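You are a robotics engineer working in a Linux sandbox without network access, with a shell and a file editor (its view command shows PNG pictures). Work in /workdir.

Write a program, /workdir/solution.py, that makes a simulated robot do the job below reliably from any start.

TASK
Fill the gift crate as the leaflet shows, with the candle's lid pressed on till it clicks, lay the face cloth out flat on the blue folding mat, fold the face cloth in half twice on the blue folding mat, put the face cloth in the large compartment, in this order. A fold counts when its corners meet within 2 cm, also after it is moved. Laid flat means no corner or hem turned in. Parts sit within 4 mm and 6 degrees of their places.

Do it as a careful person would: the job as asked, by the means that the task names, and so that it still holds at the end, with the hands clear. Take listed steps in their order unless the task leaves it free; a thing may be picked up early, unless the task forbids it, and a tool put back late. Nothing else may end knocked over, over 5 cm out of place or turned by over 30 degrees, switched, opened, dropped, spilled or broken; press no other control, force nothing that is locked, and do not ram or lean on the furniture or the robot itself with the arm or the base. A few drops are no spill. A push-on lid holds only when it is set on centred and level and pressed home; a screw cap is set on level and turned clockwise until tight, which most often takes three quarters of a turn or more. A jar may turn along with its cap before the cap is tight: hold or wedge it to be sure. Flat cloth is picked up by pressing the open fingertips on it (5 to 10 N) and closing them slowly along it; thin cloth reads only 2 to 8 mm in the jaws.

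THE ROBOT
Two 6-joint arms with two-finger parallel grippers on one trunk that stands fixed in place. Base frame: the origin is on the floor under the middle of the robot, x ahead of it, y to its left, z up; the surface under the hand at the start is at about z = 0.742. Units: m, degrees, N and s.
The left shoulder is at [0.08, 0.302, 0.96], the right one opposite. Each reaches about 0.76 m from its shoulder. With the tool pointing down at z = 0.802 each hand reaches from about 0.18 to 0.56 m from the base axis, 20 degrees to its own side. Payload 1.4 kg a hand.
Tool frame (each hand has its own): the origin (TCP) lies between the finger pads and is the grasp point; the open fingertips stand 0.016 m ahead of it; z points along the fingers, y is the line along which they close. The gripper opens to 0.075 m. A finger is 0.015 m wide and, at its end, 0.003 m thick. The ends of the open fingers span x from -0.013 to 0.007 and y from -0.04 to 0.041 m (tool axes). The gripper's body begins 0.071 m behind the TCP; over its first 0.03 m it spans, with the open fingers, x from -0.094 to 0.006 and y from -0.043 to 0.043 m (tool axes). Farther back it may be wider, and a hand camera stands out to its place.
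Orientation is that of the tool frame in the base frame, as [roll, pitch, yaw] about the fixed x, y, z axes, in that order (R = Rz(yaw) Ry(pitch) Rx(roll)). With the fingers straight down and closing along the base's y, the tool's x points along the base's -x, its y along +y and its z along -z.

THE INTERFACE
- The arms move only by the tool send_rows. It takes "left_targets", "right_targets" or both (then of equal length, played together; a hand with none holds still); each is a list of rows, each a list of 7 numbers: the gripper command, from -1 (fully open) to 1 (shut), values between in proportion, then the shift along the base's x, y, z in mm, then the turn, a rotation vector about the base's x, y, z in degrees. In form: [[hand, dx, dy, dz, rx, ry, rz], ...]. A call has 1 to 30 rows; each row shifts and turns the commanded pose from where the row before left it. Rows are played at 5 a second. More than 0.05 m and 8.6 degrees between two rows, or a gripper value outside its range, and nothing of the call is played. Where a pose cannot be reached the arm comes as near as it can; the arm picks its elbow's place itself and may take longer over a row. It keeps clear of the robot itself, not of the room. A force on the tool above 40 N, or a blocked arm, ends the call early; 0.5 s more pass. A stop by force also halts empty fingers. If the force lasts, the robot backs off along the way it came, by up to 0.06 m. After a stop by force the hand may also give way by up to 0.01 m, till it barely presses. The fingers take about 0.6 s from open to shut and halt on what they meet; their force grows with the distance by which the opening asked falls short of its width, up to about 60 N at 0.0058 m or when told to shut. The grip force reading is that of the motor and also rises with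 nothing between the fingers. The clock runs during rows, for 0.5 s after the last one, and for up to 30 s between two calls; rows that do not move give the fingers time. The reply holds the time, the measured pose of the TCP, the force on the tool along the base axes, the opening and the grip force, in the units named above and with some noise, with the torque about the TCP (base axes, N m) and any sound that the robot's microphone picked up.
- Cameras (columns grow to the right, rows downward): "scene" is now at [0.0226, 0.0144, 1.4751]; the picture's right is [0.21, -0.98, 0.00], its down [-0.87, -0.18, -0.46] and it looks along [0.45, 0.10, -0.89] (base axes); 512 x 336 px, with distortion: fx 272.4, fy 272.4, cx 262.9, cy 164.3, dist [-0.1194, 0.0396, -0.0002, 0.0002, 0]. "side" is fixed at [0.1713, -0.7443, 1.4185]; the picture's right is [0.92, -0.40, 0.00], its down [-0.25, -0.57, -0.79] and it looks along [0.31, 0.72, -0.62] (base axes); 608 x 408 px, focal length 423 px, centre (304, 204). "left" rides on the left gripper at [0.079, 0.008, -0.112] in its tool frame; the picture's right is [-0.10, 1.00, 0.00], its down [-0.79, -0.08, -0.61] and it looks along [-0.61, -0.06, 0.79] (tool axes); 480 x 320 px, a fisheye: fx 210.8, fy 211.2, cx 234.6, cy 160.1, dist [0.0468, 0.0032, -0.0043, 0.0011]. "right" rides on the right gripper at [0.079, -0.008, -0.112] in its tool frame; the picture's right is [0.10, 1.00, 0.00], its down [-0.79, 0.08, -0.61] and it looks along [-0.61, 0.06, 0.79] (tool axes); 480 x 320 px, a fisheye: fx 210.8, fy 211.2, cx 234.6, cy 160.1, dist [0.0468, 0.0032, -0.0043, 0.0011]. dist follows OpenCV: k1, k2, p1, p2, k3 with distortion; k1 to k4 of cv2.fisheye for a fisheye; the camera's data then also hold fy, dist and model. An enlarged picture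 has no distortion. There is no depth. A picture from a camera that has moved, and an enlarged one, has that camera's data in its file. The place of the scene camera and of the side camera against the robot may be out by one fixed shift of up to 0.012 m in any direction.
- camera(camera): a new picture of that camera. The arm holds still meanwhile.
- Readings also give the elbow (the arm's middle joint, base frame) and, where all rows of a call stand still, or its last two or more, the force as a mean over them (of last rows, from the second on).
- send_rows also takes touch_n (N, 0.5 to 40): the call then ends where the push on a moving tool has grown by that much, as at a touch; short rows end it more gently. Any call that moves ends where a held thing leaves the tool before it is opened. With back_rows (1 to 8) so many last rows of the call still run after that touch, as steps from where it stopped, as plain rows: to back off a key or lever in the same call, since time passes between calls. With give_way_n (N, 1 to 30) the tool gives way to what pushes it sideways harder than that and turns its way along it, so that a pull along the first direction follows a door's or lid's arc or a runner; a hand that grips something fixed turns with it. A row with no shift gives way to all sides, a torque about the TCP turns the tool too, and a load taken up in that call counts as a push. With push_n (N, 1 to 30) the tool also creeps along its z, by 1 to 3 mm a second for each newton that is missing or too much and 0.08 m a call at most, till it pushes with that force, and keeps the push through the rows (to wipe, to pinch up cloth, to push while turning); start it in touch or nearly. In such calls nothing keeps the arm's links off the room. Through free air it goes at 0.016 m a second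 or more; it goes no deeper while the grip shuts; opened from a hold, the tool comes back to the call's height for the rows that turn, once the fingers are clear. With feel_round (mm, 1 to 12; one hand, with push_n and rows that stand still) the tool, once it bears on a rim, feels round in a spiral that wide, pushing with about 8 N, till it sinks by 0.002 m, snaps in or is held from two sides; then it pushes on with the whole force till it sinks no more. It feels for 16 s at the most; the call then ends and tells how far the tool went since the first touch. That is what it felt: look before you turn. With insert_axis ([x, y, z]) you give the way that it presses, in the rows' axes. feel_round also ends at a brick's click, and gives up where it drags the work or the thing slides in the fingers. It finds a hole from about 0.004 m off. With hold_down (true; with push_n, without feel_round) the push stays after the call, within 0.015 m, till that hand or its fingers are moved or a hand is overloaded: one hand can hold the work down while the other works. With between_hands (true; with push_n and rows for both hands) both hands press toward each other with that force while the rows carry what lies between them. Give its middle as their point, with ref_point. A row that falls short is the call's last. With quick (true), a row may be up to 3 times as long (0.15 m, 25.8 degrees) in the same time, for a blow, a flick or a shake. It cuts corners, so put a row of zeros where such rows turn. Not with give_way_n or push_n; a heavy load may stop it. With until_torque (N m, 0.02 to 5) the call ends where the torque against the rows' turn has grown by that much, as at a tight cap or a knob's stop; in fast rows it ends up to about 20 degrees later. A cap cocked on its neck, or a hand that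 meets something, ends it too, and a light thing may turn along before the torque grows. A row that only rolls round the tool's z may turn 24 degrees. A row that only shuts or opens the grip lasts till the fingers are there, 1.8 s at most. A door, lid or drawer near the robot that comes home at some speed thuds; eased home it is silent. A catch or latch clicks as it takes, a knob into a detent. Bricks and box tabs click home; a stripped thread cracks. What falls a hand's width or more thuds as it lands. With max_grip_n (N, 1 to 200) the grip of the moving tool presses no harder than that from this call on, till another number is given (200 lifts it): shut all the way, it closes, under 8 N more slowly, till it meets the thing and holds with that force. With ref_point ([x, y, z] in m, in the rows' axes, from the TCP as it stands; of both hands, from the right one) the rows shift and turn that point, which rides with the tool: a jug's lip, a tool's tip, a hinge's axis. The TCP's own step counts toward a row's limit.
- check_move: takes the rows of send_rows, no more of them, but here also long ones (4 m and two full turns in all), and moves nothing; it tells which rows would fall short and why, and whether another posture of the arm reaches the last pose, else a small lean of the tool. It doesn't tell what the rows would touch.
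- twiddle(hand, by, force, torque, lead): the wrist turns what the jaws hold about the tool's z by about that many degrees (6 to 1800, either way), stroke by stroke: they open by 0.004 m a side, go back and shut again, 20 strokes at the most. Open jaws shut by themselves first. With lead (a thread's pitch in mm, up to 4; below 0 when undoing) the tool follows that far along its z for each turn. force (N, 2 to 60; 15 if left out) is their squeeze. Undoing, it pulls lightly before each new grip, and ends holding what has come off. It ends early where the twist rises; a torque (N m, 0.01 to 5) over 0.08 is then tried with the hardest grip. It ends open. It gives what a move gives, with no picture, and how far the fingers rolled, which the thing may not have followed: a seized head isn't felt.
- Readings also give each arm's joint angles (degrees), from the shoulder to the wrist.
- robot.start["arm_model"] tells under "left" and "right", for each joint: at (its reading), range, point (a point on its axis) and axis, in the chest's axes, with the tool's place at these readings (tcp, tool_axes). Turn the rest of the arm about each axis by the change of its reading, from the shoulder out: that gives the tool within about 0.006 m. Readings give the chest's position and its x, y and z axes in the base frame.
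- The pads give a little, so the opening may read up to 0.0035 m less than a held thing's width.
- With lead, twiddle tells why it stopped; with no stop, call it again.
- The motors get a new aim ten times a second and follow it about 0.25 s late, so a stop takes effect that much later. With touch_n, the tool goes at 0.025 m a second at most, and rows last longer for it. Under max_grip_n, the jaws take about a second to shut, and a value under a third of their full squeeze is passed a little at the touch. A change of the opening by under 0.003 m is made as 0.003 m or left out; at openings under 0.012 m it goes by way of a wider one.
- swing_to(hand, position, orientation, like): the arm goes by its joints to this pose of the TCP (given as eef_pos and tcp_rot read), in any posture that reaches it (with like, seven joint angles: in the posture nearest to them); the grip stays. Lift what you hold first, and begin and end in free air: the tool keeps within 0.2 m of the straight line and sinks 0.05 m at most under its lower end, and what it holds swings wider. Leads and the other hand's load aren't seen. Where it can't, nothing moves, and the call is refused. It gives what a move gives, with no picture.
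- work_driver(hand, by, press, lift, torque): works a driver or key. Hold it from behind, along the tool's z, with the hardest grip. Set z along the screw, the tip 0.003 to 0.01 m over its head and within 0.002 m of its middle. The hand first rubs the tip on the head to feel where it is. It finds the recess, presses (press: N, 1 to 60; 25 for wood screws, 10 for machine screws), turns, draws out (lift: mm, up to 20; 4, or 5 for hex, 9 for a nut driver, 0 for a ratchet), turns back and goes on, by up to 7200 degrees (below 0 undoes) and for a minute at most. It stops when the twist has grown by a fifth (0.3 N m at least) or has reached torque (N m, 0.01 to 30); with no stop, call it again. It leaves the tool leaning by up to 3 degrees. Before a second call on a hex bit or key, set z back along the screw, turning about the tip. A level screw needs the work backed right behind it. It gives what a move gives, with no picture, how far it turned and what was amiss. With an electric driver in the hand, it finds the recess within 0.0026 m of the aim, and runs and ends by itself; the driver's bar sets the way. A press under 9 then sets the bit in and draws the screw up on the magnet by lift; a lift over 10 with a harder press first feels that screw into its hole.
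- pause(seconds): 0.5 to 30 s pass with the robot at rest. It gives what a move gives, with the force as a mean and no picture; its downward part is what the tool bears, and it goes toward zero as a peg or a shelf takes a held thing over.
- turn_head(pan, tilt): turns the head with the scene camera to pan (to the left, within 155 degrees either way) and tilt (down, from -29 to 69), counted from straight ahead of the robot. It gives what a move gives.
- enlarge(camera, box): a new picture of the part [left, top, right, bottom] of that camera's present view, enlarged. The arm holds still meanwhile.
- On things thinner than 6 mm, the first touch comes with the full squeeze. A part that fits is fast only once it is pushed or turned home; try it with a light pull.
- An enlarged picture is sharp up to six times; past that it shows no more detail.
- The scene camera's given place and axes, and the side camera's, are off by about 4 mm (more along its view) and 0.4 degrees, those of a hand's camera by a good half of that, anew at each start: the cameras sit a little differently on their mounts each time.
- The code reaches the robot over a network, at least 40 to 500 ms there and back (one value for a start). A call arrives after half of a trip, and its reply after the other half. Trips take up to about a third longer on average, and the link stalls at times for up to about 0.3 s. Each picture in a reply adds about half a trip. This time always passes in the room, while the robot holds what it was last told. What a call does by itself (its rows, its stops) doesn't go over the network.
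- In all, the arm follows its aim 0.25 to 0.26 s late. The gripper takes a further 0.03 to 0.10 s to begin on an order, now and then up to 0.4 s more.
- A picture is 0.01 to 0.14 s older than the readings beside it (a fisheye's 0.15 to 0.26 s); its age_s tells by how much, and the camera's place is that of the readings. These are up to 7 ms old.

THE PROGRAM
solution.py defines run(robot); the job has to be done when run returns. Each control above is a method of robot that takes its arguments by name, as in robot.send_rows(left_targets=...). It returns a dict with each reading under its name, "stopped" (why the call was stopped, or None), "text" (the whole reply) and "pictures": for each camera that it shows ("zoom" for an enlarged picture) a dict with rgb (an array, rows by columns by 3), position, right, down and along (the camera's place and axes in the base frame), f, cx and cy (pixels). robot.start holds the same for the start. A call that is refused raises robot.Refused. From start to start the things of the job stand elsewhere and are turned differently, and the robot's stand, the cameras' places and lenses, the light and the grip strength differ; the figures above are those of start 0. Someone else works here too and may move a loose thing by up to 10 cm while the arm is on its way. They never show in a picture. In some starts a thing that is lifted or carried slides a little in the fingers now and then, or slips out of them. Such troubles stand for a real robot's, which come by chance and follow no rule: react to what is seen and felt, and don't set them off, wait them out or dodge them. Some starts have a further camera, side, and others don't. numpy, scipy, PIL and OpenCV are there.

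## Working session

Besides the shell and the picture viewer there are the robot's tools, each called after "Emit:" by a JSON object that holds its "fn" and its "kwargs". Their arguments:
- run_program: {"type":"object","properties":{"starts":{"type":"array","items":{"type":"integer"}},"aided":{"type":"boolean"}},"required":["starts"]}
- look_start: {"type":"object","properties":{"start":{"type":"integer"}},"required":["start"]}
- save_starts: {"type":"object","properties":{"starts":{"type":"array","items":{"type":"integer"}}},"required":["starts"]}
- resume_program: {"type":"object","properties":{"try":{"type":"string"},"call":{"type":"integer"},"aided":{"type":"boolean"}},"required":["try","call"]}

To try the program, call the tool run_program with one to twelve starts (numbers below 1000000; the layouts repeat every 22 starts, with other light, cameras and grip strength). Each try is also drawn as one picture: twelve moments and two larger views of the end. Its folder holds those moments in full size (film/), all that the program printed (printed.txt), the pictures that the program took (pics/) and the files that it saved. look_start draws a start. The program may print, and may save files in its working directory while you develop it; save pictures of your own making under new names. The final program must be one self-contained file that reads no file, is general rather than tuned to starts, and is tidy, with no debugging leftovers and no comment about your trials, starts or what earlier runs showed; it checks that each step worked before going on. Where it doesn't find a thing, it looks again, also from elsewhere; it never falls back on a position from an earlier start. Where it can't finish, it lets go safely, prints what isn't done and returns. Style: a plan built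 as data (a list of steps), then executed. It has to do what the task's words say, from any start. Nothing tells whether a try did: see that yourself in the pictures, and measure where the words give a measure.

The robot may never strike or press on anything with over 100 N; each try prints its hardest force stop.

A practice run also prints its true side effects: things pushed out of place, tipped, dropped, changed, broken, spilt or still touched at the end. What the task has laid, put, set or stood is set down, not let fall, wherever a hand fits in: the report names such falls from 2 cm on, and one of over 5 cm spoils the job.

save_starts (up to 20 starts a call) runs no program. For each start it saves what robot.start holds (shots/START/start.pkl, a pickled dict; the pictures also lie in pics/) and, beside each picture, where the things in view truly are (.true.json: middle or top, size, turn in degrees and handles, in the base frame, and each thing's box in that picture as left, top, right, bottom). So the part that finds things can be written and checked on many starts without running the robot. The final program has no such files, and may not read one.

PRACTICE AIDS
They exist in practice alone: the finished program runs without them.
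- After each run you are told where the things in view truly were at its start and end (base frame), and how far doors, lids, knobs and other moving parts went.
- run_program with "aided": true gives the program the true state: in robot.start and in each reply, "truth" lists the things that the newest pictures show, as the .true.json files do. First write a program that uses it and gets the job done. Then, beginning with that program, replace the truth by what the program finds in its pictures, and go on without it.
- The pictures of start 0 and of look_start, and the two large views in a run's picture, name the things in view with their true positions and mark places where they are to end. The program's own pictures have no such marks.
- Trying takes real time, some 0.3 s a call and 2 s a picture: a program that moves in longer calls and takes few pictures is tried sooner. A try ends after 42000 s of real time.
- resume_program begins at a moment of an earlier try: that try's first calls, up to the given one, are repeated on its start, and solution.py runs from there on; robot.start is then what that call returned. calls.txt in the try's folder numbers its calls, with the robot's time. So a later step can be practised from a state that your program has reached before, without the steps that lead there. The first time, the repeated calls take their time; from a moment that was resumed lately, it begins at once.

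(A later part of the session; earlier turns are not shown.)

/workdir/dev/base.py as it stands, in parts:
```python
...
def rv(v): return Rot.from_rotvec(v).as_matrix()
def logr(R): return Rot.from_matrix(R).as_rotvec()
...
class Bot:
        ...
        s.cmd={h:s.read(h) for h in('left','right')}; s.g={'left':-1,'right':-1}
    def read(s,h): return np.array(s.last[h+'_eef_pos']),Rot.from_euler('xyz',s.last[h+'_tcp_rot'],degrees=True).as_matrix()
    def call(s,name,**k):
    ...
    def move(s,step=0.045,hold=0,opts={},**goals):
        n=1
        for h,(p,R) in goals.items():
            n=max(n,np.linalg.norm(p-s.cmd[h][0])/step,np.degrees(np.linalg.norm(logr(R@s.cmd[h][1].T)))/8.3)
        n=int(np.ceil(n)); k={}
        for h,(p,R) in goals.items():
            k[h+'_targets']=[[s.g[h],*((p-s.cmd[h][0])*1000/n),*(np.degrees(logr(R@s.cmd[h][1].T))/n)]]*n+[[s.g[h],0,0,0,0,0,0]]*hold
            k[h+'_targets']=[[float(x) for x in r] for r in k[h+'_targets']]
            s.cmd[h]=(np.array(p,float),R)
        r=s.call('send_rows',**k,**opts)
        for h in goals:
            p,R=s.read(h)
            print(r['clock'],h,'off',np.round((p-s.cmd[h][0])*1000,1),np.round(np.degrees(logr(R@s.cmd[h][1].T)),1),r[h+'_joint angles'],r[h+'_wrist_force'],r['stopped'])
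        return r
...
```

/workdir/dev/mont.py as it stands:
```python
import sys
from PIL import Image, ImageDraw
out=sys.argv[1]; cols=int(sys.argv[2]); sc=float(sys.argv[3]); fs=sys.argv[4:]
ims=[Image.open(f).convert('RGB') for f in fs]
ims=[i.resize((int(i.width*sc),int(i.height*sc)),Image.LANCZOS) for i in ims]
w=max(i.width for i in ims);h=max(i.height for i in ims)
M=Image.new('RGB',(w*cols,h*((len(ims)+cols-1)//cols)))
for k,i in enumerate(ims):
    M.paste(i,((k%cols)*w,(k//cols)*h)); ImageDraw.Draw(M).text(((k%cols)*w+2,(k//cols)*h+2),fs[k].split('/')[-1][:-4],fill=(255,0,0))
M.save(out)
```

Emit:
{"fn": "run_program", "kwargs": {"starts": [3,7,9], "aided": true}}

```text
start 3: the program ran to its end; ended at 75 s after 59 calls; force stops 0; side effects: none; picture: runs/004_start3/film.png
truly, at the start (base frame, m): crate divider middle [0.36, -0.335, 0.771], turned 7.0 degrees; cork insert middle [0.632, -0.236, 0.753], turned -86.0 degrees; shower gel bottle middle [0.53, 0.546, 0.781], turned -115.0 degrees; lotion bottle middle [0.652, 0.186, 0.781], turned -167.0 degrees; lip balm stick middle [0.662, 0.047, 0.774], turned 157.0 degrees; bath salts jar middle [0.465, 0.551, 0.771], turned 179.0 degrees; travel candle middle [0.49, 0.371, 0.762], turned -37.0 degrees; candle lid middle [0.644, 0.48, 0.746], turned -135.0 degrees; face cloth middle [0.331, 0.354, 0.763], its own corners [[0.355, 0.427, 0.743], [0.283, 0.362, 0.743], [0.308, 0.214, 0.745], [0.428, 0.409, 0.745]], 33% lying open; blue folding mat top [0.43, 0.115, 0.742], turned -90.0 degrees; large compartment top [0.395, -0.18, 0.745], turned -90.0 degrees; divider holder middle [0.36, -0.335, 0.748], turned 7.0 degrees; gift crate middle [0.43, -0.18, 0.763], turned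 -90.0 degrees
truly, at the end (base frame, m): crate divider middle [0.36, -0.335, 0.771], turned 7.0 degrees; cork insert middle [0.632, -0.236, 0.753], turned -86.0 degrees; shower gel bottle middle [0.53, 0.546, 0.781], turned -115.0 degrees; lotion bottle middle [0.652, 0.186, 0.781], turned -167.0 degrees; lip balm stick middle [0.662, 0.047, 0.774], turned 157.0 degrees; bath salts jar middle [0.465, 0.551, 0.771], turned 179.0 degrees; travel candle middle [0.49, 0.371, 0.762], turned -37.0 degrees; candle lid middle [0.644, 0.48, 0.746], turned -135.0 degrees; face cloth middle [0.331, 0.354, 0.763], its own corners [[0.355, 0.427, 0.743], [0.283, 0.362, 0.743], [0.308, 0.214, 0.745], [0.428, 0.409, 0.745]], 33% lying open; blue folding mat top [0.43, 0.115, 0.742], turned -90.0 degrees; large compartment top [0.395, -0.18, 0.745], turned -90.0 degrees; divider holder middle [0.36, -0.335, 0.748], turned 7.0 degrees
3.6, 75.7, 90.4, -13.0] [-2.1, -1.2, -1.8] None
3.3 right off [ 2.  -2.5 -0.4] [-1.1 -0.3  0.1] [-49.8, 18.1, 0.0, 83.5, 77.4, 90.4, -19.9] [-1.9, 1.5, -0.7] None
['stopped', 'text', 'taken', 'truth', 'pictures', 'wall']
8.2 right off [-1.8  2.   0.1] [ 0.5 -0.1  0.5] [46.2, 36.6, 0.0, 75.1, 60.8, 96.9, 45.3] [-2.8, -2.4, -0.7] None
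10.7 right off [-2.3 -0.9  0.3] [-0.   0.5 -0.4] [45.8, 47.8, 0.0, 69.1, 40.1, 98.5, 19.6] [-3.7, -3.4, 0.6] None
15.4 right off [-0.9 -1.8 -3.9] [-0.8  0.3  0.3] [42.6, 42.9, 0.0, 80.2, 33.6, 97.6, 65.6] [2.7, 2.6, -0.9] None
20.2 right off [0.7 3.4 1.4] [ 1.   0.2 -0.6] [53.0, 51.8, 0.0, 68.0, 46.3, 96.3, -22.0] [-0.1, 0.8, 1.3] None
26.3 right off [-0.5  1.6 -3.6] [0.5 0.5 0.6] [56.7, 49.4, 0.0, 72.4, 53.0, 108.8, 75.3] [1.7, 2.7, -0.7] None
30.4 right off [-0.5 -1.8 -2.7] [-0.9  0.3 -0.5] [54.7, 39.4, 0.0, 92.1, 24.4, 88.2, -4.5] [1.3, 2.8, -1.0] None
33.4 right off [0.9 2.5 1. ] [0.7 0.  0.4] [49.5, 46.5, 0.0, 80.1, 52.9, 89.6, 19.1] [-2.2, -3.3, 0.7] None
36.0 right off [-1.6 -0.2 -2.3] [-0.3  0.8  0.3] [55.1, 21.2, 0.0, 122.3, 4.8, 103.5, 21.0] [1.8, 2.0, -0.8] None
38.4 right off [0.9 3.5 3. ] [ 0.7 -0.2 -0.6] [47.8, 46.2, 0.0, 82.3, 12.4, 101.5, 14.6] [-1.9, -2.2, 0.5] None
41.0 right off [ 1.3  0.6 -2.7] [-0.2 -0.1  0.5] [31.3, 29.2, 0.0, 88.2, 45.3, 100.3, 29.2] [1.0, 1.1, -0.4] None
43.4 right off [-2.2 -1.3  1. ] [ 0.   0.5 -0.4] [16.0, 32.8, 0.0, 93.6, 25.0, 98.0, 14.4] [-3.0, -1.3, 1.1] None
46.8 right off [ 6.6 -0.5 -2.6] [-0.8 -1.5 -1. ] [-49.7, 17.9, 0.0, 84.1, 76.4, 89.3, -18.7] [-1.3, 2.0, -0.2] None
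49.3 left off [-3.5  0.5  0.7] [-0.2  0.4 -0.6] [15.5, 9.5, 0.0, 113.5, 47.7, 92.3, 14.7] [-2.5, 1.1, 0.2] None
51.7 left off [-2.4  1.3  0.7] [0.2 0.4 0.9] [19.7, 20.8, 0.0, 113.2, 21.5, 88.2, -4.0] [0.4, 0.0, 0.5] None
56.4 left off [-2.2  0.  -2.8] [-0.3  1.   0.7] [24.9, 19.3, 0.0, 117.8, 18.6, 89.7, -49.2] [2.5, -1.7, -1.7] None
61.0 left off [-1.   1.7 -1.9] [ 0.6  0.3 -0.6] [17.0, 21.7, 0.0, 120.1, 23.9, 88.3, 41.6] [0.7, -1.0, 0.4] None
65.1 left off [ 1.5 -1.7 -0.4] [-0.7 -0.  -0.7] [31.9, 15.4, 0.0, 127.6, 23.8, 104.9, 49.6] [1.5, -1.0, -0.9] None
69.1 left off [ 2.6 -0.   0.6] [-0.1 -0.6  1. ] [26.7, 11.0, 0.0, 134.8, 12.1, 77.1, -29.8] [0.2, -0.8, 0.1] None
72.2 left off [ 0.8 -2.   0.5] [-0.3 -0.3 -0.3] [20.6, 21.1, 0.0, 123.1, 35.5, 89.8, -9.7] [-1.6, 1.5, 1.1] None
74.9 left off [ 5.1  3.5 -2.2] [ 1.4 -1.   0.3] [-43.9, 9.8, 0.0, 94.2, 74.3, 90.3, -13.6] [-2.2, -1.5, -1.3] None
1798696880.5316448

start 7: the program ran to its end; ended at 94 s after 59 calls; force stops 0; side effects: none; picture: runs/004_start7/film.png
truly, at the start (base frame, m): crate divider middle [0.467, -0.516, 0.771], turned 16.0 degrees; cork insert middle [0.721, -0.439, 0.753], turned -53.0 degrees; shower gel bottle middle [0.657, 0.296, 0.781], turned 41.0 degrees; lotion bottle middle [0.585, 0.409, 0.781], turned 53.0 degrees; lip balm stick middle [0.567, 0.256, 0.774], turned -76.0 degrees; bath salts jar middle [0.603, 0.209, 0.771], turned 86.0 degrees; travel candle middle [0.696, 0.026, 0.762], turned -3.0 degrees; candle lid middle [0.526, 0.198, 0.746], turned 0.0 degrees; face cloth middle [0.367, 0.273, 0.762], its own corners [[0.399, 0.346, 0.743], [0.318, 0.29, 0.743], [0.327, 0.138, 0.743], [0.47, 0.311, 0.744]], 33% lying open; blue folding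 mat top [0.48, -0.035, 0.742], turned -90.0 degrees; large compartment top [0.445, -0.33, 0.745], turned -90.0 degrees; gift crate middle [0.48, -0.33, 0.763], turned -90.0 degrees
truly, at the end (base frame, m): crate divider middle [0.467, -0.516, 0.771], turned 16.0 degrees; cork insert middle [0.721, -0.439, 0.753], turned -53.0 degrees; shower gel bottle middle [0.657, 0.296, 0.781], turned 41.0 degrees; lotion bottle middle [0.585, 0.409, 0.781], turned 53.0 degrees; lip balm stick middle [0.567, 0.256, 0.774], turned -76.0 degrees; bath salts jar middle [0.603, 0.209, 0.771], turned 86.0 degrees; travel candle middle [0.696, 0.026, 0.762], turned -3.0 degrees; candle lid middle [0.526, 0.198, 0.746], turned 0.0 degrees; face cloth middle [0.367, 0.273, 0.762], its own corners [[0.399, 0.346, 0.743], [0.318, 0.29, 0.743], [0.327, 0.138, 0.743], [0.47, 0.311, 0.744]], 33% lying open; blue folding mat top [0.48, -0.035, 0.742], turned -90.0 degrees; large compartment top [0.445, -0.33, 0.745], turned -90.0 degrees; divider holder middle [0.467, -0.516, 0.748], turned 16.0 degrees; gift crate middle [0.48, -0.33, 0.763], turned -90.0 degrees
0, 0.0, 93.5, 76.7, 90.4, -14.7] [-2.4, -1.7, -0.3] None
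4.7 right off [-0.8  1.2 -3.1] [-0.6 -0.2 -0.5] [-49.9, 17.4, 0.0, 85.0, 76.9, 90.2, -19.4] [-1.6, 2.9, -0.6] None
['stopped', 'text', 'taken', 'truth', 'pictures', 'wall']
10.4 right off [1.6 3.2 0.9] [ 0.4 -0.2  0.6] [25.2, 26.0, 0.0, 91.5, 53.0, 93.9, 24.3] [-2.8, -0.5, -1.0] None
13.3 right off [-2.7 -1.2  1.7] [-0.3  0.2 -0.8] [27.4, 35.8, 0.0, 89.9, 29.7, 91.5, 2.8] [-2.3, -1.6, 0.5] None
19.0 right off [-2.1 -2.  -3.5] [-0.9  0.4  0.5] [22.9, 34.4, 0.0, 94.8, 26.6, 89.5, 47.4] [3.2, 1.8, -0.3] None
24.6 right off [-1.4 -0.4 -1.9] [ 0.3  0.5 -0.7] [34.8, 36.6, 0.0, 96.1, 32.9, 92.2, -39.7] [2.4, 1.1, -0.4] None
32.1 right off [ 0.3  2.2 -1.7] [0.5 0.1 0.6] [38.2, 31.8, 0.0, 103.0, 34.0, 106.3, 56.1] [1.8, 1.3, -0.4] None
37.2 right off [ 0.2  0.3 -0.9] [-0.1  0.1 -0.8] [34.5, 26.3, 0.0, 113.4, 17.5, 79.8, -22.6] [0.9, 1.0, -1.2] None
40.9 right off [0.9 2.7 1. ] [0.8 0.  0.5] [29.0, 35.1, 0.0, 100.2, 44.3, 89.3, -1.5] [-2.6, -0.8, 0.3] None
44.2 right off [-0.8 -0.9 -1.8] [-0.5  0.7  0. ] [28.6, 9.3, 0.0, 138.9, -2.4, 89.3, -1.3] [1.2, 1.2, 0.3] None
47.2 right off [3.7 0.8 2.2] [ 0.  -0.5  0.2] [28.9, 35.8, 0.0, 101.4, 2.4, 89.3, -1.2] [-3.1, -1.3, 0.6] None
50.4 right off [ 1.1  2.3 -2.1] [ 0.4 -0.1  0.6] [9.2, 27.4, 0.0, 91.0, 41.7, 92.6, 8.2] [-0.3, -0.4, -2.0] None
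53.3 right off [-2.4 -0.6  1.7] [ 0.1  0.4 -0.9] [-3.7, 39.7, 0.0, 82.3, 28.4, 88.5, -2.5] [-0.5, 0.6, 0.6] None
57.1 right off [ 5.4 -0.7 -0.7] [-0.5 -1.4 -0.9] [-49.9, 18.1, 0.0, 83.5, 77.1, 89.3, -19.0] [-2.3, 2.7, -0.8] None
60.8 left off [ 0.1 -0.3 -0.8] [-0.4 -0.1 -0.6] [33.5, 33.4, 0.0, 80.6, 57.3, 95.1, 32.6] [-1.8, 3.1, -0.5] None
63.8 left off [-1.9  3.4  1. ] [0.5 0.4 0.9] [34.6, 44.0, 0.0, 75.9, 36.1, 94.6, 9.5] [-1.6, 0.9, 0.0] None
69.8 left off [-2.8  0.2 -4.2] [-0.2  0.9  0.6] [39.1, 43.6, 0.0, 79.2, 33.6, 95.4, -36.4] [0.1, -0.3, -1.1] None
75.3 left off [-1.3  2.4 -3.1] [ 1.   0.4 -0.6] [33.9, 42.6, 0.0, 85.7, 37.7, 92.7, 57.9] [2.4, -1.5, -1.3] None
81.0 left off [-1.3 -0.1 -1.9] [-0.2  0.5 -0.3] [45.4, 41.3, 0.0, 86.8, 43.4, 107.6, 63.8] [-0.9, 0.5, -1.2] None
85.9 left off [-0.3  2.1 -2.4] [0.6 0.1 0.7] [42.4, 34.1, 0.0, 101.1, 21.3, 83.3, -15.5] [-0.8, -1.0, -1.0] None
89.8 left off [ 1.3 -0.9  1.7] [-0.6 -0.1 -0.3] [37.1, 42.3, 0.0, 87.6, 49.7, 89.6, 6.8] [-2.6, 1.6, 0.0] None
93.8 left off [3.  1.8 0. ] [ 1.3 -0.5  0.8] [-43.9, 9.7, 0.0, 93.9, 75.2, 90.6, -13.1] [-2.3, -1.5, -0.1] None
1798696911.3133621

start 9: the program ran to its end; ended at 77 s after 59 calls; force stops 0; side effects: none; picture: runs/004_start9/film.png
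truly, at the start (base frame, m): crate divider middle [0.441, -0.428, 0.771], turned 5.0 degrees; cork insert middle [0.747, -0.381, 0.753], turned -156.0 degrees; shower gel bottle middle [0.566, 0.204, 0.781], turned -168.0 degrees; lotion bottle middle [0.656, 0.24, 0.781], turned 2.0 degrees; lip balm stick middle [0.513, 0.265, 0.774], turned 69.0 degrees; bath salts jar middle [0.589, 0.319, 0.771], turned -40.0 degrees; travel candle middle [0.424, 0.47, 0.762], turned 136.0 degrees; candle lid middle [0.688, 0.123, 0.746], turned -75.0 degrees; face cloth middle [0.386, 0.272, 0.761], its own corners [[0.414, 0.344, 0.748], [0.332, 0.286, 0.743], [0.359, 0.132, 0.745], [0.481, 0.324, 0.745]], 34% lying open; blue folding mat top [0.48, 0.015, 0.742], turned -90.0 degrees; large compartment top [0.445, -0.28, 0.745], turned -90.0 degrees; gift crate middle [0.48, -0.28, 0.763], turned -90.0 degrees
truly, at the end (base frame, m): crate divider middle [0.441, -0.428, 0.771], turned 5.0 degrees; cork insert middle [0.747, -0.381, 0.753], turned -156.0 degrees; shower gel bottle middle [0.566, 0.204, 0.781], turned -168.0 degrees; lotion bottle middle [0.656, 0.24, 0.781], turned 2.0 degrees; lip balm stick middle [0.513, 0.265, 0.774], turned 69.0 degrees; bath salts jar middle [0.589, 0.319, 0.771], turned -40.0 degrees; travel candle middle [0.424, 0.47, 0.762], turned 136.0 degrees; candle lid middle [0.688, 0.123, 0.746], turned -75.0 degrees; face cloth middle [0.386, 0.272, 0.761], its own corners [[0.414, 0.344, 0.748], [0.332, 0.286, 0.743], [0.359, 0.132, 0.745], [0.481, 0.324, 0.745]], 34% lying open; blue folding mat top [0.48, 0.015, 0.742], turned -90.0 degrees; large compartment top [0.445, -0.28, 0.745], turned -90.0 degrees; divider holder middle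 [0.441, -0.428, 0.748], turned 5.0 degrees; gift crate middle [0.48, -0.28, 0.763], turned -90.0 degrees
-44.3, 10.1, 0.0, 93.6, 75.8, 90.2, -14.0] [-1.9, -2.1, -1.6] None
4.7 right off [ 1.8  0.4 -0.5] [-1.1 -0.6 -0.7] [-49.7, 17.4, 0.0, 84.5, 76.9, 90.1, -19.0] [-0.8, 1.2, -0.9] None
['stopped', 'text', 'taken', 'truth', 'pictures', 'wall']
9.6 right off [0.4 3.8 2. ] [ 0.5 -0.5  0.7] [31.6, 30.9, 0.0, 83.9, 55.9, 95.0, 30.6] [-3.1, -2.0, -0.8] None
12.0 right off [-2.2 -1.8  0.3] [-0.3  0.4 -0.7] [32.7, 41.5, 0.0, 80.3, 33.9, 93.6, 7.7] [-4.3, -2.1, 0.4] None
16.7 right off [-2.8 -1.8 -3.3] [-0.8  0.4  0.5] [28.8, 38.6, 0.0, 87.6, 29.6, 91.9, 52.8] [2.1, 1.1, -0.6] None
21.3 right off [-0.2  1.4 -1.6] [ 0.3  0.5 -0.4] [40.2, 43.0, 0.0, 84.7, 38.0, 93.5, -34.8] [1.8, 1.8, -1.3] None
27.5 right off [ 0.1  3.  -1.8] [0.3 0.1 0.5] [43.7, 38.6, 0.0, 91.5, 40.5, 107.5, 61.7] [3.0, 2.1, -1.1] None
31.5 right off [-1.8  0.2 -1.4] [-0.6  0.4 -0.6] [40.7, 31.8, 0.0, 104.7, 20.4, 82.5, -17.2] [1.6, 1.9, -1.7] None
34.5 right off [0.9 3.  2. ] [ 0.5 -0.1  0.2] [35.2, 40.2, 0.0, 91.2, 48.2, 89.6, 5.0] [-2.8, -1.0, 1.2] None
37.1 right off [-2.6  0.4 -0.9] [-0.   1.2  0.3] [36.6, 14.1, 0.0, 132.4, -0.3, 93.0, 5.6] [1.7, 2.0, -1.6] None
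39.5 right off [2.2 2.1 2. ] [ 0.6 -0.4 -0.5] [34.5, 40.4, 0.0, 93.2, 5.8, 93.0, 4.1] [-2.8, -2.1, 0.2] None
42.1 right off [ 0.5  0.7 -3. ] [0.3 0.1 0.4] [15.8, 29.8, 0.0, 87.4, 43.4, 94.9, 14.6] [0.3, -0.1, -1.7] None
44.5 right off [-3.9 -0.1  0.9] [ 0.   0.5 -0.6] [2.5, 39.4, 0.0, 83.0, 28.1, 91.6, 2.8] [-4.0, 0.0, -0.1] None
47.8 right off [ 5.5 -0.2 -0.7] [-0.8 -1.3 -1. ] [-49.7, 17.9, 0.0, 83.7, 77.0, 89.5, -18.8] [-2.3, 1.7, -1.0] None
51.0 left off [-0.6 -1.4  1.6] [-0.4 -0.1 -0.5] [27.6, 27.4, 0.0, 89.3, 54.2, 94.2, 26.8] [-2.2, 1.3, 0.5] None
53.4 left off [-1.6  0.6  1.7] [0.3 0.3 0.6] [29.7, 38.2, 0.0, 85.7, 31.6, 92.4, 4.7] [-3.1, 1.8, 0.0] None
58.2 left off [-1.8  0.4 -2.3] [0.  1.1 0.3] [34.0, 37.3, 0.0, 89.6, 29.3, 93.4, -41.4] [1.9, -0.6, -1.0] None
62.9 left off [-0.5  2.8 -1.7] [ 0.8  0.1 -0.3] [28.0, 37.0, 0.0, 95.2, 33.2, 91.3, 52.4] [2.9, -1.8, -1.2] None
67.0 left off [ 1.  -0.5 -0.5] [-0.2  0.3 -0.7] [40.2, 34.3, 0.0, 98.5, 36.9, 106.8, 58.0] [1.2, -1.5, -1.0] None
70.9 left off [-0.5  1.7 -1.3] [0.4 0.3 0.5] [36.8, 28.3, 0.0, 110.3, 18.7, 80.8, -20.9] [2.3, -1.0, -0.7] None
73.9 left off [ 0.4 -0.4  2.8] [-0.5 -0.1 -0.4] [31.4, 36.6, 0.0, 97.3, 45.8, 89.6, 1.0] [-2.5, 0.1, 0.4] None
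77.1 left off [2.1 4.8 0.3] [ 1.3 -0.7  0.6] [-44.4, 9.8, 0.0, 93.7, 75.1, 90.5, -13.8] [-2.1, -1.5, -1.1] None
1798696887.3881369
```

```bash
cd /workdir; ls runs; for d in runs/*; do head -1 $d/printed.txt | cut -c1-200; tail -1 $d/printed.txt| cut -c1-200; done
```

```text
003_start3
004_start3
004_start7
004_start9
[{'name': 'crate divider', 'centre': [0.36, -0.335, 0.771], 'size': [0.19, 0.006, 0.052], 'yaw': 7.0, 'tilt': 0, 'foot_top_z': [0.745, 0.797]}, {'name': 'cork insert', 'centre': [0.632, -0.236, 0.753]
[140, 100, 340, 300] 2.740510940551758 {'position': array([0.1831, 0.3141, 1.1235]), 'right': array([0.1066, 0.9943, 0.0088]), 'down': array([ 0.7808, -0.0891,  0.6183]), 'along': array([ 0.6156, -0.0
/workdir/runs/004_start3 1798696708.174825
1798696880.5316448
/workdir/runs/004_start7 1798696709.9878116
1798696911.3133621
/workdir/runs/004_start9 1798696706.4628305
1798696887.3881369
```

```bash
cd /workdir
ls runs/004_start9/pics/*.png | xargs -n1 basename | tr '\n' ' '; python3 dev/mont.py view/a.png 3 1 $(ls runs/004_start9/pics/*.png | sed -n 5,19p)
```

```text
000_left.png 000_right.png 000_scene.png 000_side.png 003_scene.png 004_zoom.png 005_zoom.png 007_right.png 010_right.png 012_right.png 014_right.png 016_zoom.png 018_right.png 019_zoom.png 022_right.png 025_right.png 026_zoom.png 028_right.png 029_zoom.png 032_right.png 034_right.png 036_right.png 039_right.png 041_right.png 046_left.png 048_left.png 050_left.png 053_left.png 054_zoom.png 056_left.png 057_zoom.png 060_left.png 062_left.png 063_zoom.png 066_left.png 067_zoom.png 069_left.png 
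```

View /workdir/view/a.png

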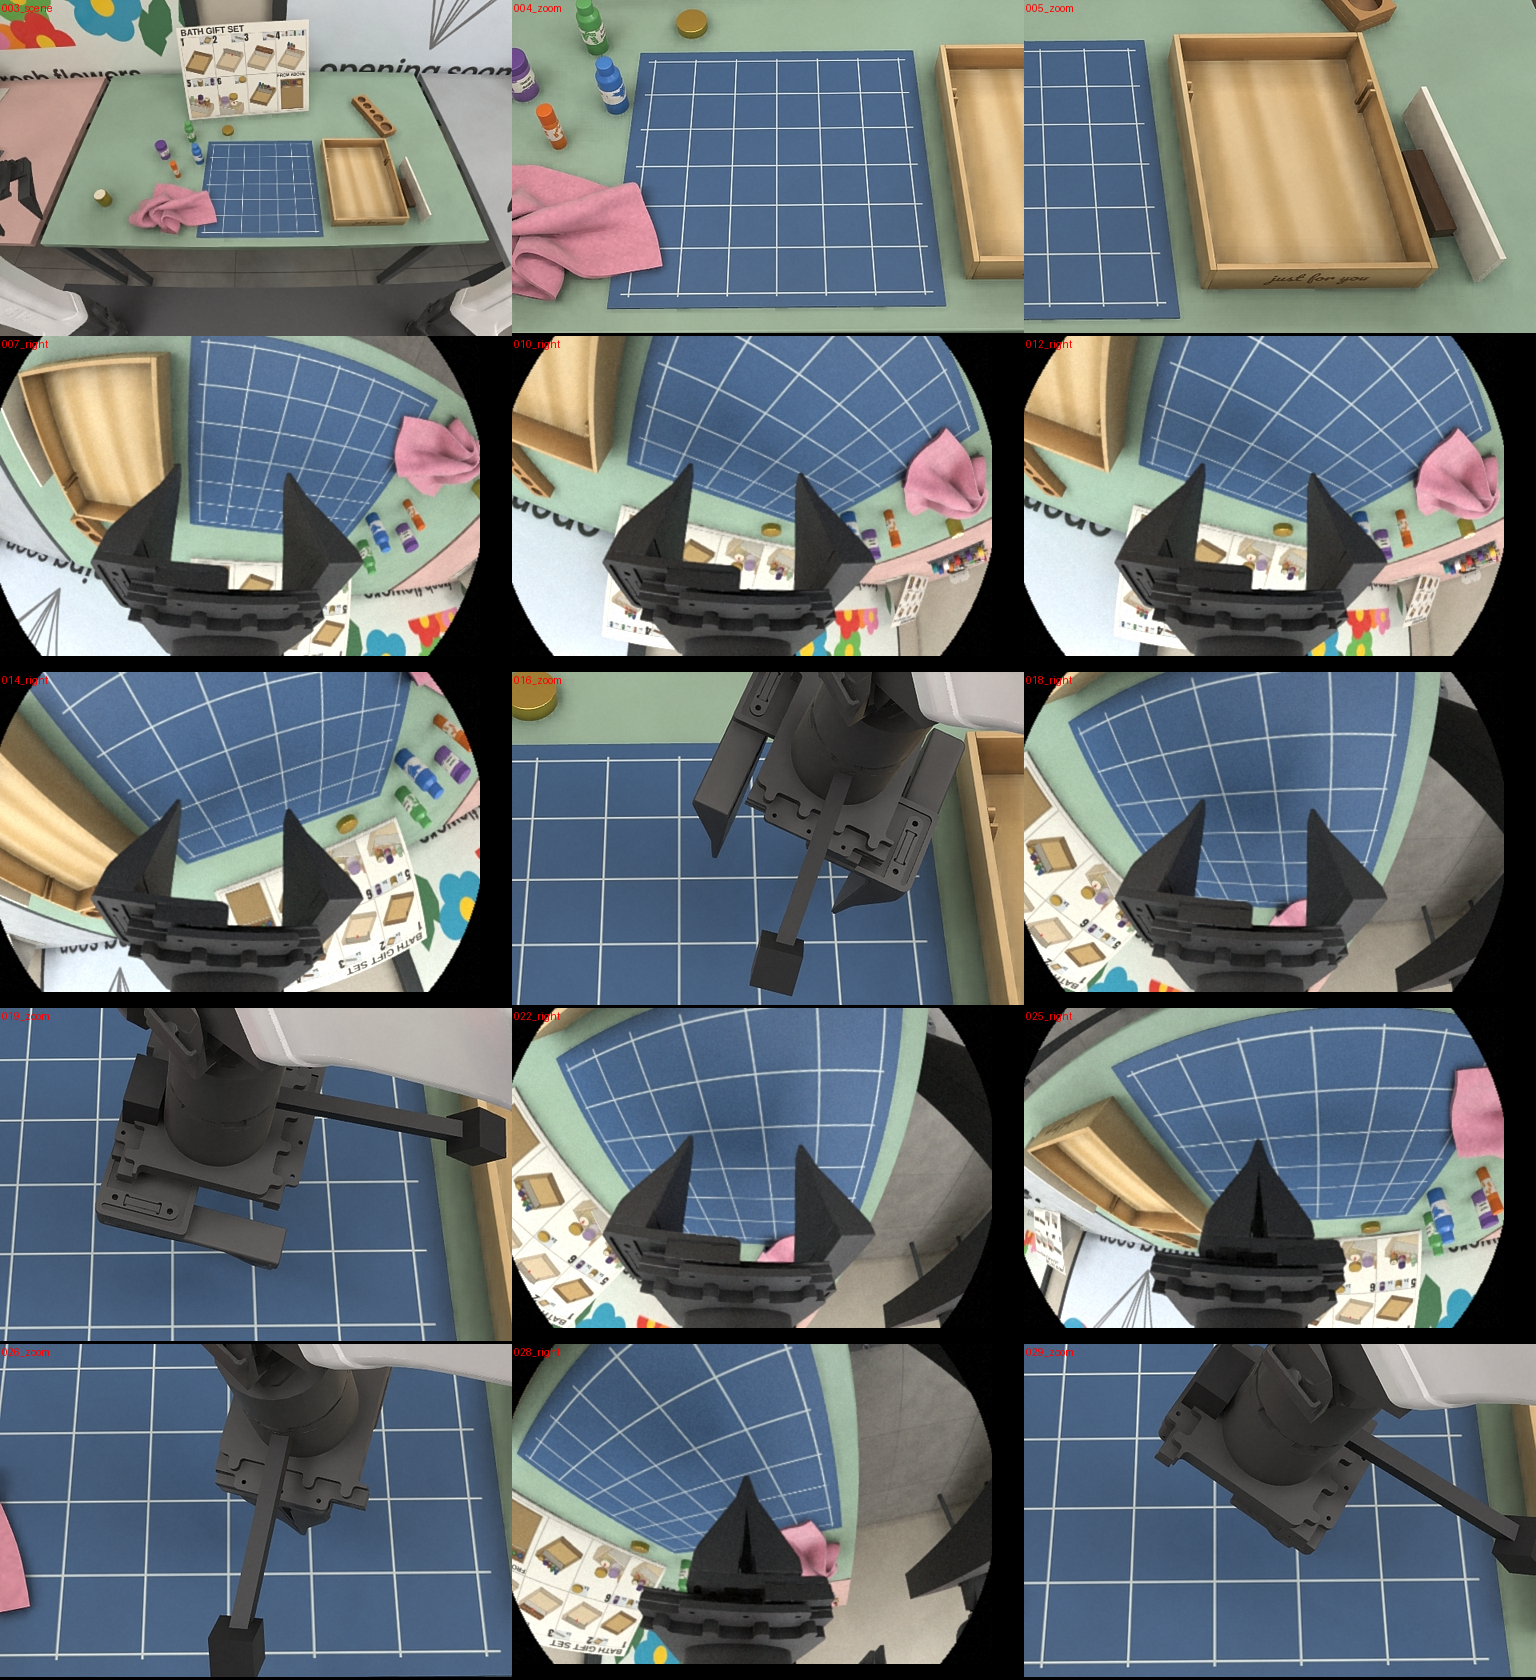

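```bash
cd /workdir; cat > dev/cal0.py <<'E'
import sys; sys.path.insert(0,'dev')
from base import *
from scipy.optimize import least_squares
from scipy.ndimage import map_coordinates
np.set_printoptions(precision=2,suppress=True,linewidth=170)
def axes(c):
    R=np.c_[c['right'],c['down'],c['along']]; u,_,v=np.linalg.svd(R); return u@v
def rays(c,uv):
    x=(uv[:,0]-c['cx'])/c['f']; y=(uv[:,1]-c['cy'])/c.get('fy',c['f'])
    if c.get('model')=='fisheye':
        k=c['dist']; r=np.hypot(x,y)+1e-12; t=r.copy()
        for _ in range(8): t=r/(1+k[0]*t**2+k[1]*t**4+k[2]*t**6+k[3]*t**8)
        return np.c_[x/r*np.sin(t),y/r*np.sin(t),np.cos(t)]
    if c.get('model')=='radial':
        p=cv2.undistortPoints(np.c_[x,y][:,None],np.eye(3),np.array(c['dist']))[:,0]; x,y=p.T
    d=np.c_[x,y,np.ones_like(x)]; return d/np.linalg.norm(d,axis=1)[:,None]
def ridge(c):
    im=c['rgb'].astype(np.float32); s=cv2.GaussianBlur(im,(0,0),1.0)
    blue=((s[...,2]>1.35*s[...,0])&(s[...,2]>1.15*s[...,1])&(s[...,2]>50)).astype(np.uint8)
    reg=cv2.morphologyEx(blue,cv2.MORPH_CLOSE,np.ones((9,9),np.uint8))
    n,l,st,_=cv2.connectedComponentsWithStats(cv2.morphologyEx(reg,cv2.MORPH_OPEN,np.ones((7,7),np.uint8))); reg=(l==1+np.argmax(st[1:,4])).astype(np.uint8)
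    green=cv2.erode(((s[...,1]>1.1*s[...,0])&(s[...,1]>1.05*s[...,2])&(s[...,1]>70)).astype(np.uint8),np.ones((3,3)))&cv2.dilate(reg,np.ones((31,31)))
    g=cv2.GaussianBlur(im[...,0],(0,0),1.3)
    gy,gx=np.gradient(g); gxy,gxx=np.gradient(gx); gyy,_=np.gradient(gy)
    lam=(gxx+gyy)/2-np.hypot((gxx-gyy)/2,gxy); a=0.5*np.arctan2(2*gxy,gxx-gyy)+np.pi/2
    nx,ny=np.cos(a),np.sin(a); t=-(gx*nx+gy*ny)/(lam-1e-6)
    ok=(lam<-2.5)&(abs(t*nx)<.55)&(abs(t*ny)<.55)&(cv2.erode(reg,np.ones((5,5)))>0)
    v,u=np.nonzero(ok)
    pts=lambda m:np.argwhere(m)[:,::-1]+0.
    return np.c_[u+(t*nx)[ok],v+(t*ny)[ok]],pts(reg&~cv2.erode(reg,np.ones((21,21)))),pts(green)
def fit(c,m,half=0.5):
    L,B,G=[rays(c,x+half) for x in ridge(c)]
    rng=np.random.default_rng(0); sub=lambda x,n:x[rng.choice(len(x),min(n,len(x)),replace=False)]
    R0=axes(c);p0=c['position']
    def hit(x,D):
        d=D@(rv(x[3:])@R0).T; p=p0+x[:3]
        return (p+d*((m[2]-p[2])/np.minimum(d[:,2:],-.05))-m)[:,:2],np.abs(d[:,2])/(p[2]-m[2])
    b,g,l=sub(B,150),sub(G,150),sub(L,250)
    def lines(x,l):
        q,w=hit(x,l); e=q-np.clip(np.round(q/.05),-3,3)*.05
        return np.where(abs(e[:,0])<abs(e[:,1]),e[:,0],e[:,1])*w*c['f']
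    def coarse(x):
        qb,wb=hit(x,b);qg,wg=hit(x,g)
        return np.r_[np.maximum((abs(qb)-[.165,.17]).max(1),0)*wb*c['f'],np.minimum((abs(qg)-[.165,.17]).max(1),0)*wg*c['f'],x[:3]/.01,x[3:]/.1]
    x=least_squares(coarse,np.zeros(6),loss='soft_l1',x_scale=[.01]*3+[.05]*3).x
    x=least_squares(lambda x:np.r_[lines(x,l),coarse(x)],x,loss='cauchy',f_scale=3,x_scale=[.01]*3+[.05]*3).x
    x=least_squares(lambda x:lines(x,L),x,loss='cauchy',f_scale=.5,x_scale=[.01]*3+[.05]*3).x
    return p0+x[:3],rv(x[3:]),np.median(abs(lines(x,L))),len(L)
if __name__=='__main__':
  D=[]
  for s in (3,7,9):
    log=pickle.load(open(f'runs/004_start{s}/log.pkl','rb'))
    m=np.array([t for t in log[0][2]['truth'] if t['name']=='blue folding mat'][0]['top']); print('start',s)
    for name,k,r in log:
        if 'clock' in r: last=r
        if name=='enlarge' and k['box'][2]-k['box'][0]>180:
            c=r['pictures']['zoom']; p,dR,e,n=fit(c,m); print('scene',(p-c['position'])*1000,np.degrees(logr(dR)),e,n)
        if name=='camera' and k['camera']!='scene':
            h=k['camera'];c=r['pictures'][h]; p,dR,e,n=fit(c,m)
            tcp=np.array(last[h+'_eef_pos']); Rt=Rot.from_euler('xyz',last[h+'_tcp_rot'],degrees=True).as_matrix()
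            c0=log[0][2]['pictures'][h]; R00=Rot.from_euler('xyz',log[0][2][h+'_tcp_rot'],degrees=True).as_matrix()
            mR=R00.T@axes(c0); mp=R00.T@(c0['position']-log[0][2][h+'_eef_pos'])
            Rr=axes(c)@mR.T; pr=c['position']-Rr@mp
            pt=p-dR@Rr@mp
            print(h[0],'dp',(pt-pr)*1000,'dR',np.degrees(logr(dR)),'tool',np.degrees(Rr.T@logr(dR)),'q',np.array(last[h+'_joint angles'])[[0,1,3,4,5,6]].round(),'%.2f'%e,'creep %.1f'%(np.linalg.norm(pr-tcp)*1000))
            D.append(dict(s=s,h=h,pr=pr,Rr=Rr,pt=pt,Rt=dR@Rr,q=last[h+'_joint angles'],model=log[0][2]['arm_model'][h],e=e,f=last[h+'_wrist_force'],tq=last[h+'_wrist_torque']))
  pickle.dump(D,open('dev/cal.pkl','wb')); print(log[3][2]['text'])
E
python3 dev/cal0.py
```

```text
start 3
scene [  6.55 -10.89   3.26] [ 0.04  0.36 -0.09] 0.06544513857172927 3033
r dp [ 0.22 -6.47 -3.67] dR [-1.5   0.15  2.51] tool [ 1.03  0.18 -2.74] q [46. 37. 75. 61. 97. 45.] 0.10 creep 0.3
r dp [ 2.07 -6.98 -5.18] dR [-2.09 -0.09  2.36] tool [ 0.78  0.8  -2.94] q [46. 48. 69. 40. 98. 20.] 0.08 creep 0.3
r dp [ 2.1  -7.04 -5.21] dR [-2.09 -0.08  2.35] tool [ 0.78  0.8  -2.94] q [46. 48. 69. 40. 98. 20.] 0.09 creep 0.4
r dp [-2.33 -5.96 -7.7 ] dR [-2.35 -0.04  2.41] tool [ 1.33 -0.13 -3.09] q [43. 43. 80. 34. 98. 66.] 0.08 creep 0.4
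r dp [ 8.13 -5.69 -3.54] dR [-1.72 -0.15  2.17] tool [ 0.17  1.17 -2.5 ] q [ 53.  52.  68.  46.  96. -22.] 0.11 creep 0.9
r dp [ 7.92 -6.13 -3.76] dR [-1.84 -0.08  2.25] tool [ 0.12  1.29 -2.6 ] q [ 53.  52.  68.  46.  96. -22.] 0.11 creep 0.6
r dp [ 1.3  -9.14 -6.01] dR [-2.2   0.45  2.17] tool [ 1.38 -0.3  -2.79] q [ 57.  49.  72.  53. 109.  75.] 0.11 creep 0.4
r dp [ 6.26 -7.27 -6.65] dR [-2.15 -0.71  2.22] tool [ 0.64  1.49 -2.72] q [55. 39. 92. 24. 88. -4.] 0.10 creep 0.6
r dp [ 4.62 -7.36 -3.06] dR [-1.08 -0.04  2.51] tool [ 0.94  0.53 -2.51] q [50. 46. 80. 53. 90. 19.] 0.07 creep 0.5
r dp [ 4.89 -9.51 -6.07] dR [-2.58 -0.46  2.06] tool [ 0.87  0.91 -3.08] q [ 55.  21. 122.   5. 104.  21.] 0.12 creep 0.6
r dp [ 4.29 -7.66 -6.31] dR [-2.7  -0.51  1.88] tool [ 0.76  0.9  -3.11] q [ 48.  46.  82.  12. 102.  15.] 0.11 creep 0.5
r dp [-0.53 -6.9  -3.76] dR [-1.82  0.45  2.18] tool [ 0.96  0.46 -2.67] q [ 31.  29.  88.  45. 100.  29.] 0.08 creep 0.4
r dp [-1.36 -5.66 -2.72] dR [-1.72  0.6   1.92] tool [ 0.56  0.59 -2.52] q [16. 33. 94. 25. 98. 14.] 0.10 creep 0.2
l dp [-0.96 -2.17 -0.63] dR [ 0.13 -2.36 -1.4 ] tool [ 0.08 -2.35  1.42] q [ 16.  10. 114.  48.  92.  15.] 0.10 creep 0.7
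l dp [ 0.21 -0.88  1.06] dR [ 0.41 -2.5  -0.75] tool [-0.96 -2.11  1.27] q [ 20.  21. 113.  22.  88.  -4.] 0.09 creep 0.9
l dp [ 0.2  -0.92  1.09] dR [ 0.42 -2.5  -0.81] tool [-0.94 -2.11  1.32] q [ 20.  21. 113.  21.  88.  -4.] 0.09 creep 0.7
l dp [ 0.8  -1.78  1.41] dR [ 0.04 -2.36 -0.8 ] tool [-2.   -0.92  1.16] q [ 25.  19. 118.  19.  90. -49.] 0.10 creep 0.5
l dp [-0.91 -3.12 -1.02] dR [ 0.38 -2.41 -1.39] tool [ 0.91 -2.07  1.67] q [ 17.  22. 120.  24.  88.  42.] 0.10 creep 0.9
l dp [-0.9  -3.07 -0.98] dR [ 0.38 -2.41 -1.38] tool [ 0.91 -2.07  1.66] q [ 17.  22. 120.  24.  88.  42.] 0.10 creep 0.9
l dp [-0.92 -4.55 -0.48] dR [-0.21 -2.04 -1.29] tool [ 1.27 -1.85  0.94] q [ 32.  15. 128.  24. 105.  50.] 0.11 creep 1.0
l dp [ 1.04 -3.8   0.32] dR [-0.03 -2.87 -1.01] tool [-1.78 -1.5   1.96] q [ 27.  11. 135.  12.  77. -30.] 0.10 creep 0.6
l dp [ 1.13 -2.76 -2.36] dR [-0.34 -2.53 -1.52] tool [-0.98 -2.35  1.54] q [ 21.  21. 123.  36.  90. -10.] 0.09 creep 0.2
start 7
scene [4.21 7.64 3.74] [-0.3   0.33  0.19] 0.05798840229063699 2621
r dp [ 4.09  1.35 -4.09] dR [-0.02 -0.36 -1.39] tool [ 0.27 -0.37  1.36] q [25. 26. 92. 53. 94. 24.] 0.10 creep 0.2
r dp [ 4.26  0.54 -3.43] dR [ 0.18 -0.05 -1.72] tool [ 0.59 -0.11  1.62] q [27. 36. 90. 30. 92.  3.] 0.09 creep 0.5
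r dp [ 4.18  0.67 -3.41] dR [ 0.18 -0.05 -1.71] tool [ 0.58 -0.11  1.61] q [27. 36. 90. 30. 92.  3.] 0.09 creep 0.5
r dp [ 4.32 -0.65 -4.68] dR [-0.12  0.13 -1.37] tool [ 0.54 -0.35  1.22] q [23. 34. 95. 27. 90. 47.] 0.08 creep 0.7
r dp [ 0.66  2.92 -5.39] dR [ 0.15  0.01 -1.59] tool [0.22 0.15 1.58] q [ 35.  37.  96.  33.  92. -40.] 0.11 creep 0.9
r dp [ 0.68  2.99 -5.36] dR [ 0.16  0.   -1.59] tool [0.22 0.15 1.57] q [ 35.  36.  96.  33.  92. -40.] 0.11 creep 0.9
r dp [ 5.92 -2.96 -4.73] dR [-0.02 -0.44 -1.55] tool [ 0.4  -0.44  1.49] q [ 38.  32. 103.  34. 106.  56.] 0.10 creep 0.3
r dp [ 1.2   3.73 -3.62] dR [-0.11  0.24 -1.46] tool [0.47 0.22 1.39] q [ 34.  26. 113.  18.  80. -23.] 0.11 creep 0.5
r dp [ 3.25  3.28 -4.9 ] dR [-0.16 -0.49 -1.33] tool [ 0.39 -0.36  1.33] q [ 29.  35. 100.  44.  89.  -2.] 0.08 creep 0.5
r dp [ 3.88  2.97 -1.94] dR [ 0.36  0.13 -1.25] tool [ 0.39 -0.07  1.25] q [ 29.   9. 139.  -2.  89.  -1.] 0.13 creep 0.4
r dp [ 4.63  1.17 -2.02] dR [ 0.44  0.24 -1.5 ] tool [ 0.59 -0.01  1.47] q [ 29.  36. 101.   2.  89.  -1.] 0.11 creep 0.7
r dp [ 4.12  0.12 -3.59] dR [ 0.32 -0.11 -1.54] tool [ 0.23 -0.13  1.55] q [ 9. 27. 91. 42. 93.  8.] 0.09 creep 0.1
r dp [ 4.08 -0.27 -2.05] dR [ 0.57 -0.09 -1.72] tool [ 0.35 -0.09  1.77] q [-4. 40. 82. 28. 88. -2.] 0.10 creep 0.3
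l dp [-0.23  1.71 -4.07] dR [0.89 0.85 0.29] tool [-0.92  0.86 -0.14] q [34. 33. 81. 57. 95. 33.] 0.09 creep 0.3
l dp [ 0.7   4.65 -6.26] dR [1.17 1.01 0.57] tool [-0.83  1.4  -0.24] q [35. 44. 76. 36. 95. 10.] 0.09 creep 1.5
l dp [ 0.8   4.46 -6.26] dR [1.14 0.97 0.53] tool [-0.81  1.35 -0.21] q [35. 44. 76. 36. 94.  9.] 0.09 creep 0.8
l dp [ 0.    5.72 -7.9 ] dR [1.18 1.04 0.56] tool [ 0.57  1.55 -0.25] q [ 39.  44.  79.  34.  95. -36.] 0.10 creep 1.1
l dp [ 0.32  2.93 -6.33] dR [1.12 0.92 0.18] tool [-1.42  0.36 -0.01] q [34. 43. 86. 38. 93. 58.] 0.10 creep 0.8
l dp [ 0.35  2.95 -6.25] dR [1.12 0.92 0.19] tool [-1.42  0.36 -0.02] q [34. 43. 86. 38. 93. 58.] 0.10 creep 0.7
l dp [ 1.13  4.01 -6.43] dR [1.14 0.74 0.21] tool [-1.32  0.31  0.24] q [ 45.  41.  87.  43. 108.  64.] 0.11 creep 0.4
l dp [-0.44  4.45 -7.33] dR [1.52 0.82 0.33] tool [-0.2   1.73 -0.27] q [ 42.  34. 101.  21.  83. -16.] 0.09 creep 0.9
l dp [ 0.25  2.76 -4.19] dR [1.01 0.6  0.31] tool [-0.57  1.03 -0.32] q [37. 42. 88. 50. 90.  7.] 0.08 creep 0.5
start 9
scene [ 3.18  2.4  -1.54] [ 0.52  0.19 -0.19] 0.060936402747818474 3149
r dp [ 2.84 -8.96 -4.03] dR [-2.42  3.84  1.08] tool [ 2.15  3.87 -1.47] q [32. 31. 84. 56. 95. 31.] 0.09 creep 0.4
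r dp [  3.78 -11.91  -8.49] dR [-2.97  3.7   0.74] tool [ 0.76  4.59 -1.17] q [33. 42. 80. 34. 94.  8.] 0.08 creep 0.2
r dp [  3.86 -11.92  -8.5 ] dR [-2.97  3.69  0.82] tool [ 0.73  4.59 -1.24] q [33. 42. 80. 34. 94.  8.] 0.08 creep 0.2
r dp [ 51.8   -9.16 -10.82] dR [-2.81  3.91  1.2 ] tool [ 3.8   2.83 -1.49] q [29. 39. 88. 30. 92. 53.] 0.09 creep 0.7
r dp [  5.26 -13.12  -7.19] dR [-3.24  3.52  0.82] tool [-2.7   3.87 -1.13] q [ 40.  43.  85.  38.  94. -35.] 0.10 creep 1.3
r dp [  5.06 -13.28  -7.37] dR [-3.27  3.56  0.83] tool [-2.73  3.91 -1.15] q [ 40.  43.  85.  38.  94. -35.] 0.10 creep 1.0
r dp [  6.08 -14.75  -6.69] dR [-3.47  3.67  0.94] tool [ 3.92  2.3  -2.4 ] q [ 44.  39.  92.  40. 108.  62.] 0.11 creep 0.6
r dp [  4.24 -12.46  -9.41] dR [-3.52  3.18  1.04] tool [-1.29  4.65 -0.56] q [ 41.  32. 105.  20.  82. -17.] 0.10 creep 0.7
r dp [ 5.07 -9.24 -0.84] dR [-2.36  3.46  1.11] tool [ 0.29  4.19 -1.09] q [35. 40. 91. 48. 90.  5.] 0.07 creep 0.4
r dp [  4.4  -11.6  -11.91] dR [-3.27  3.52  0.94] tool [ 0.37  4.7  -1.32] q [ 37.  14. 132.  -0.  93.   6.] 0.13 creep 0.6
r dp [  4.74 -10.01 -13.77] dR [-3.44  3.46  1.  ] tool [ 0.35  4.71 -1.58] q [34. 40. 93.  6. 93.  4.] 0.11 creep 0.5
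r dp [-0.03 -4.96 -7.26] dR [-1.52  4.4   0.94] tool [ 1.09  4.42 -1.37] q [16. 30. 87. 43. 95. 15.] 0.09 creep 0.5
r dp [-1.45 -0.89 -8.43] dR [-0.69  4.55  0.76] tool [ 0.27  4.54 -1.03] q [ 2. 39. 83. 28. 92.  3.] 0.10 creep 0.7
l dp [-3.46  7.98  0.65] dR [ 3.31  1.9  -2.75] tool [-2.76  1.95  3.27] q [28. 27. 89. 54. 94. 27.] 0.08 creep 0.4
l dp [-1.   12.2  -4.15] dR [ 3.97  1.4  -1.87] tool [-1.97  2.91  2.98] q [30. 38. 86. 32. 92.  5.] 0.09 creep 0.5
l dp [-1.07 12.16 -4.16] dR [ 3.98  1.4  -1.92] tool [-1.96  2.91  3.02] q [30. 38. 86. 32. 92.  5.] 0.09 creep 0.6
l dp [ 3.49 12.27 -3.57] dR [ 3.79  1.26 -2.05] tool [0.92 3.17 3.03] q [ 34.  37.  90.  29.  93. -41.] 0.10 creep 0.5
l dp [-4.66  7.85 -4.15] dR [ 3.74  1.92 -2.67] tool [-3.69  0.75  3.27] q [28. 37. 95. 33. 91. 52.] 0.10 creep 0.4
l dp [-4.67  7.75 -4.13] dR [ 3.73  1.92 -2.62] tool [-3.68  0.74  3.22] q [28. 37. 95. 33. 91. 52.] 0.10 creep 0.4
l dp [-2.65  9.58 -2.81] dR [ 4.33  1.91 -2.65] tool [-3.55  0.37  4.09] q [ 40.  34.  98.  37. 107.  58.] 0.11 creep 0.5
l dp [ 2.89 13.11 -5.5 ] dR [ 3.81  0.46 -2.2 ] tool [-0.48  3.52  2.63] q [ 37.  28. 110.  19.  81. -21.] 0.10 creep 0.6
l dp [ 2.37 10.14  2.77] dR [ 2.8   1.36 -2.94] tool [-1.71  2.61  2.93] q [31. 37. 97. 46. 90.  1.] 0.08 creep 0.3
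taken
```

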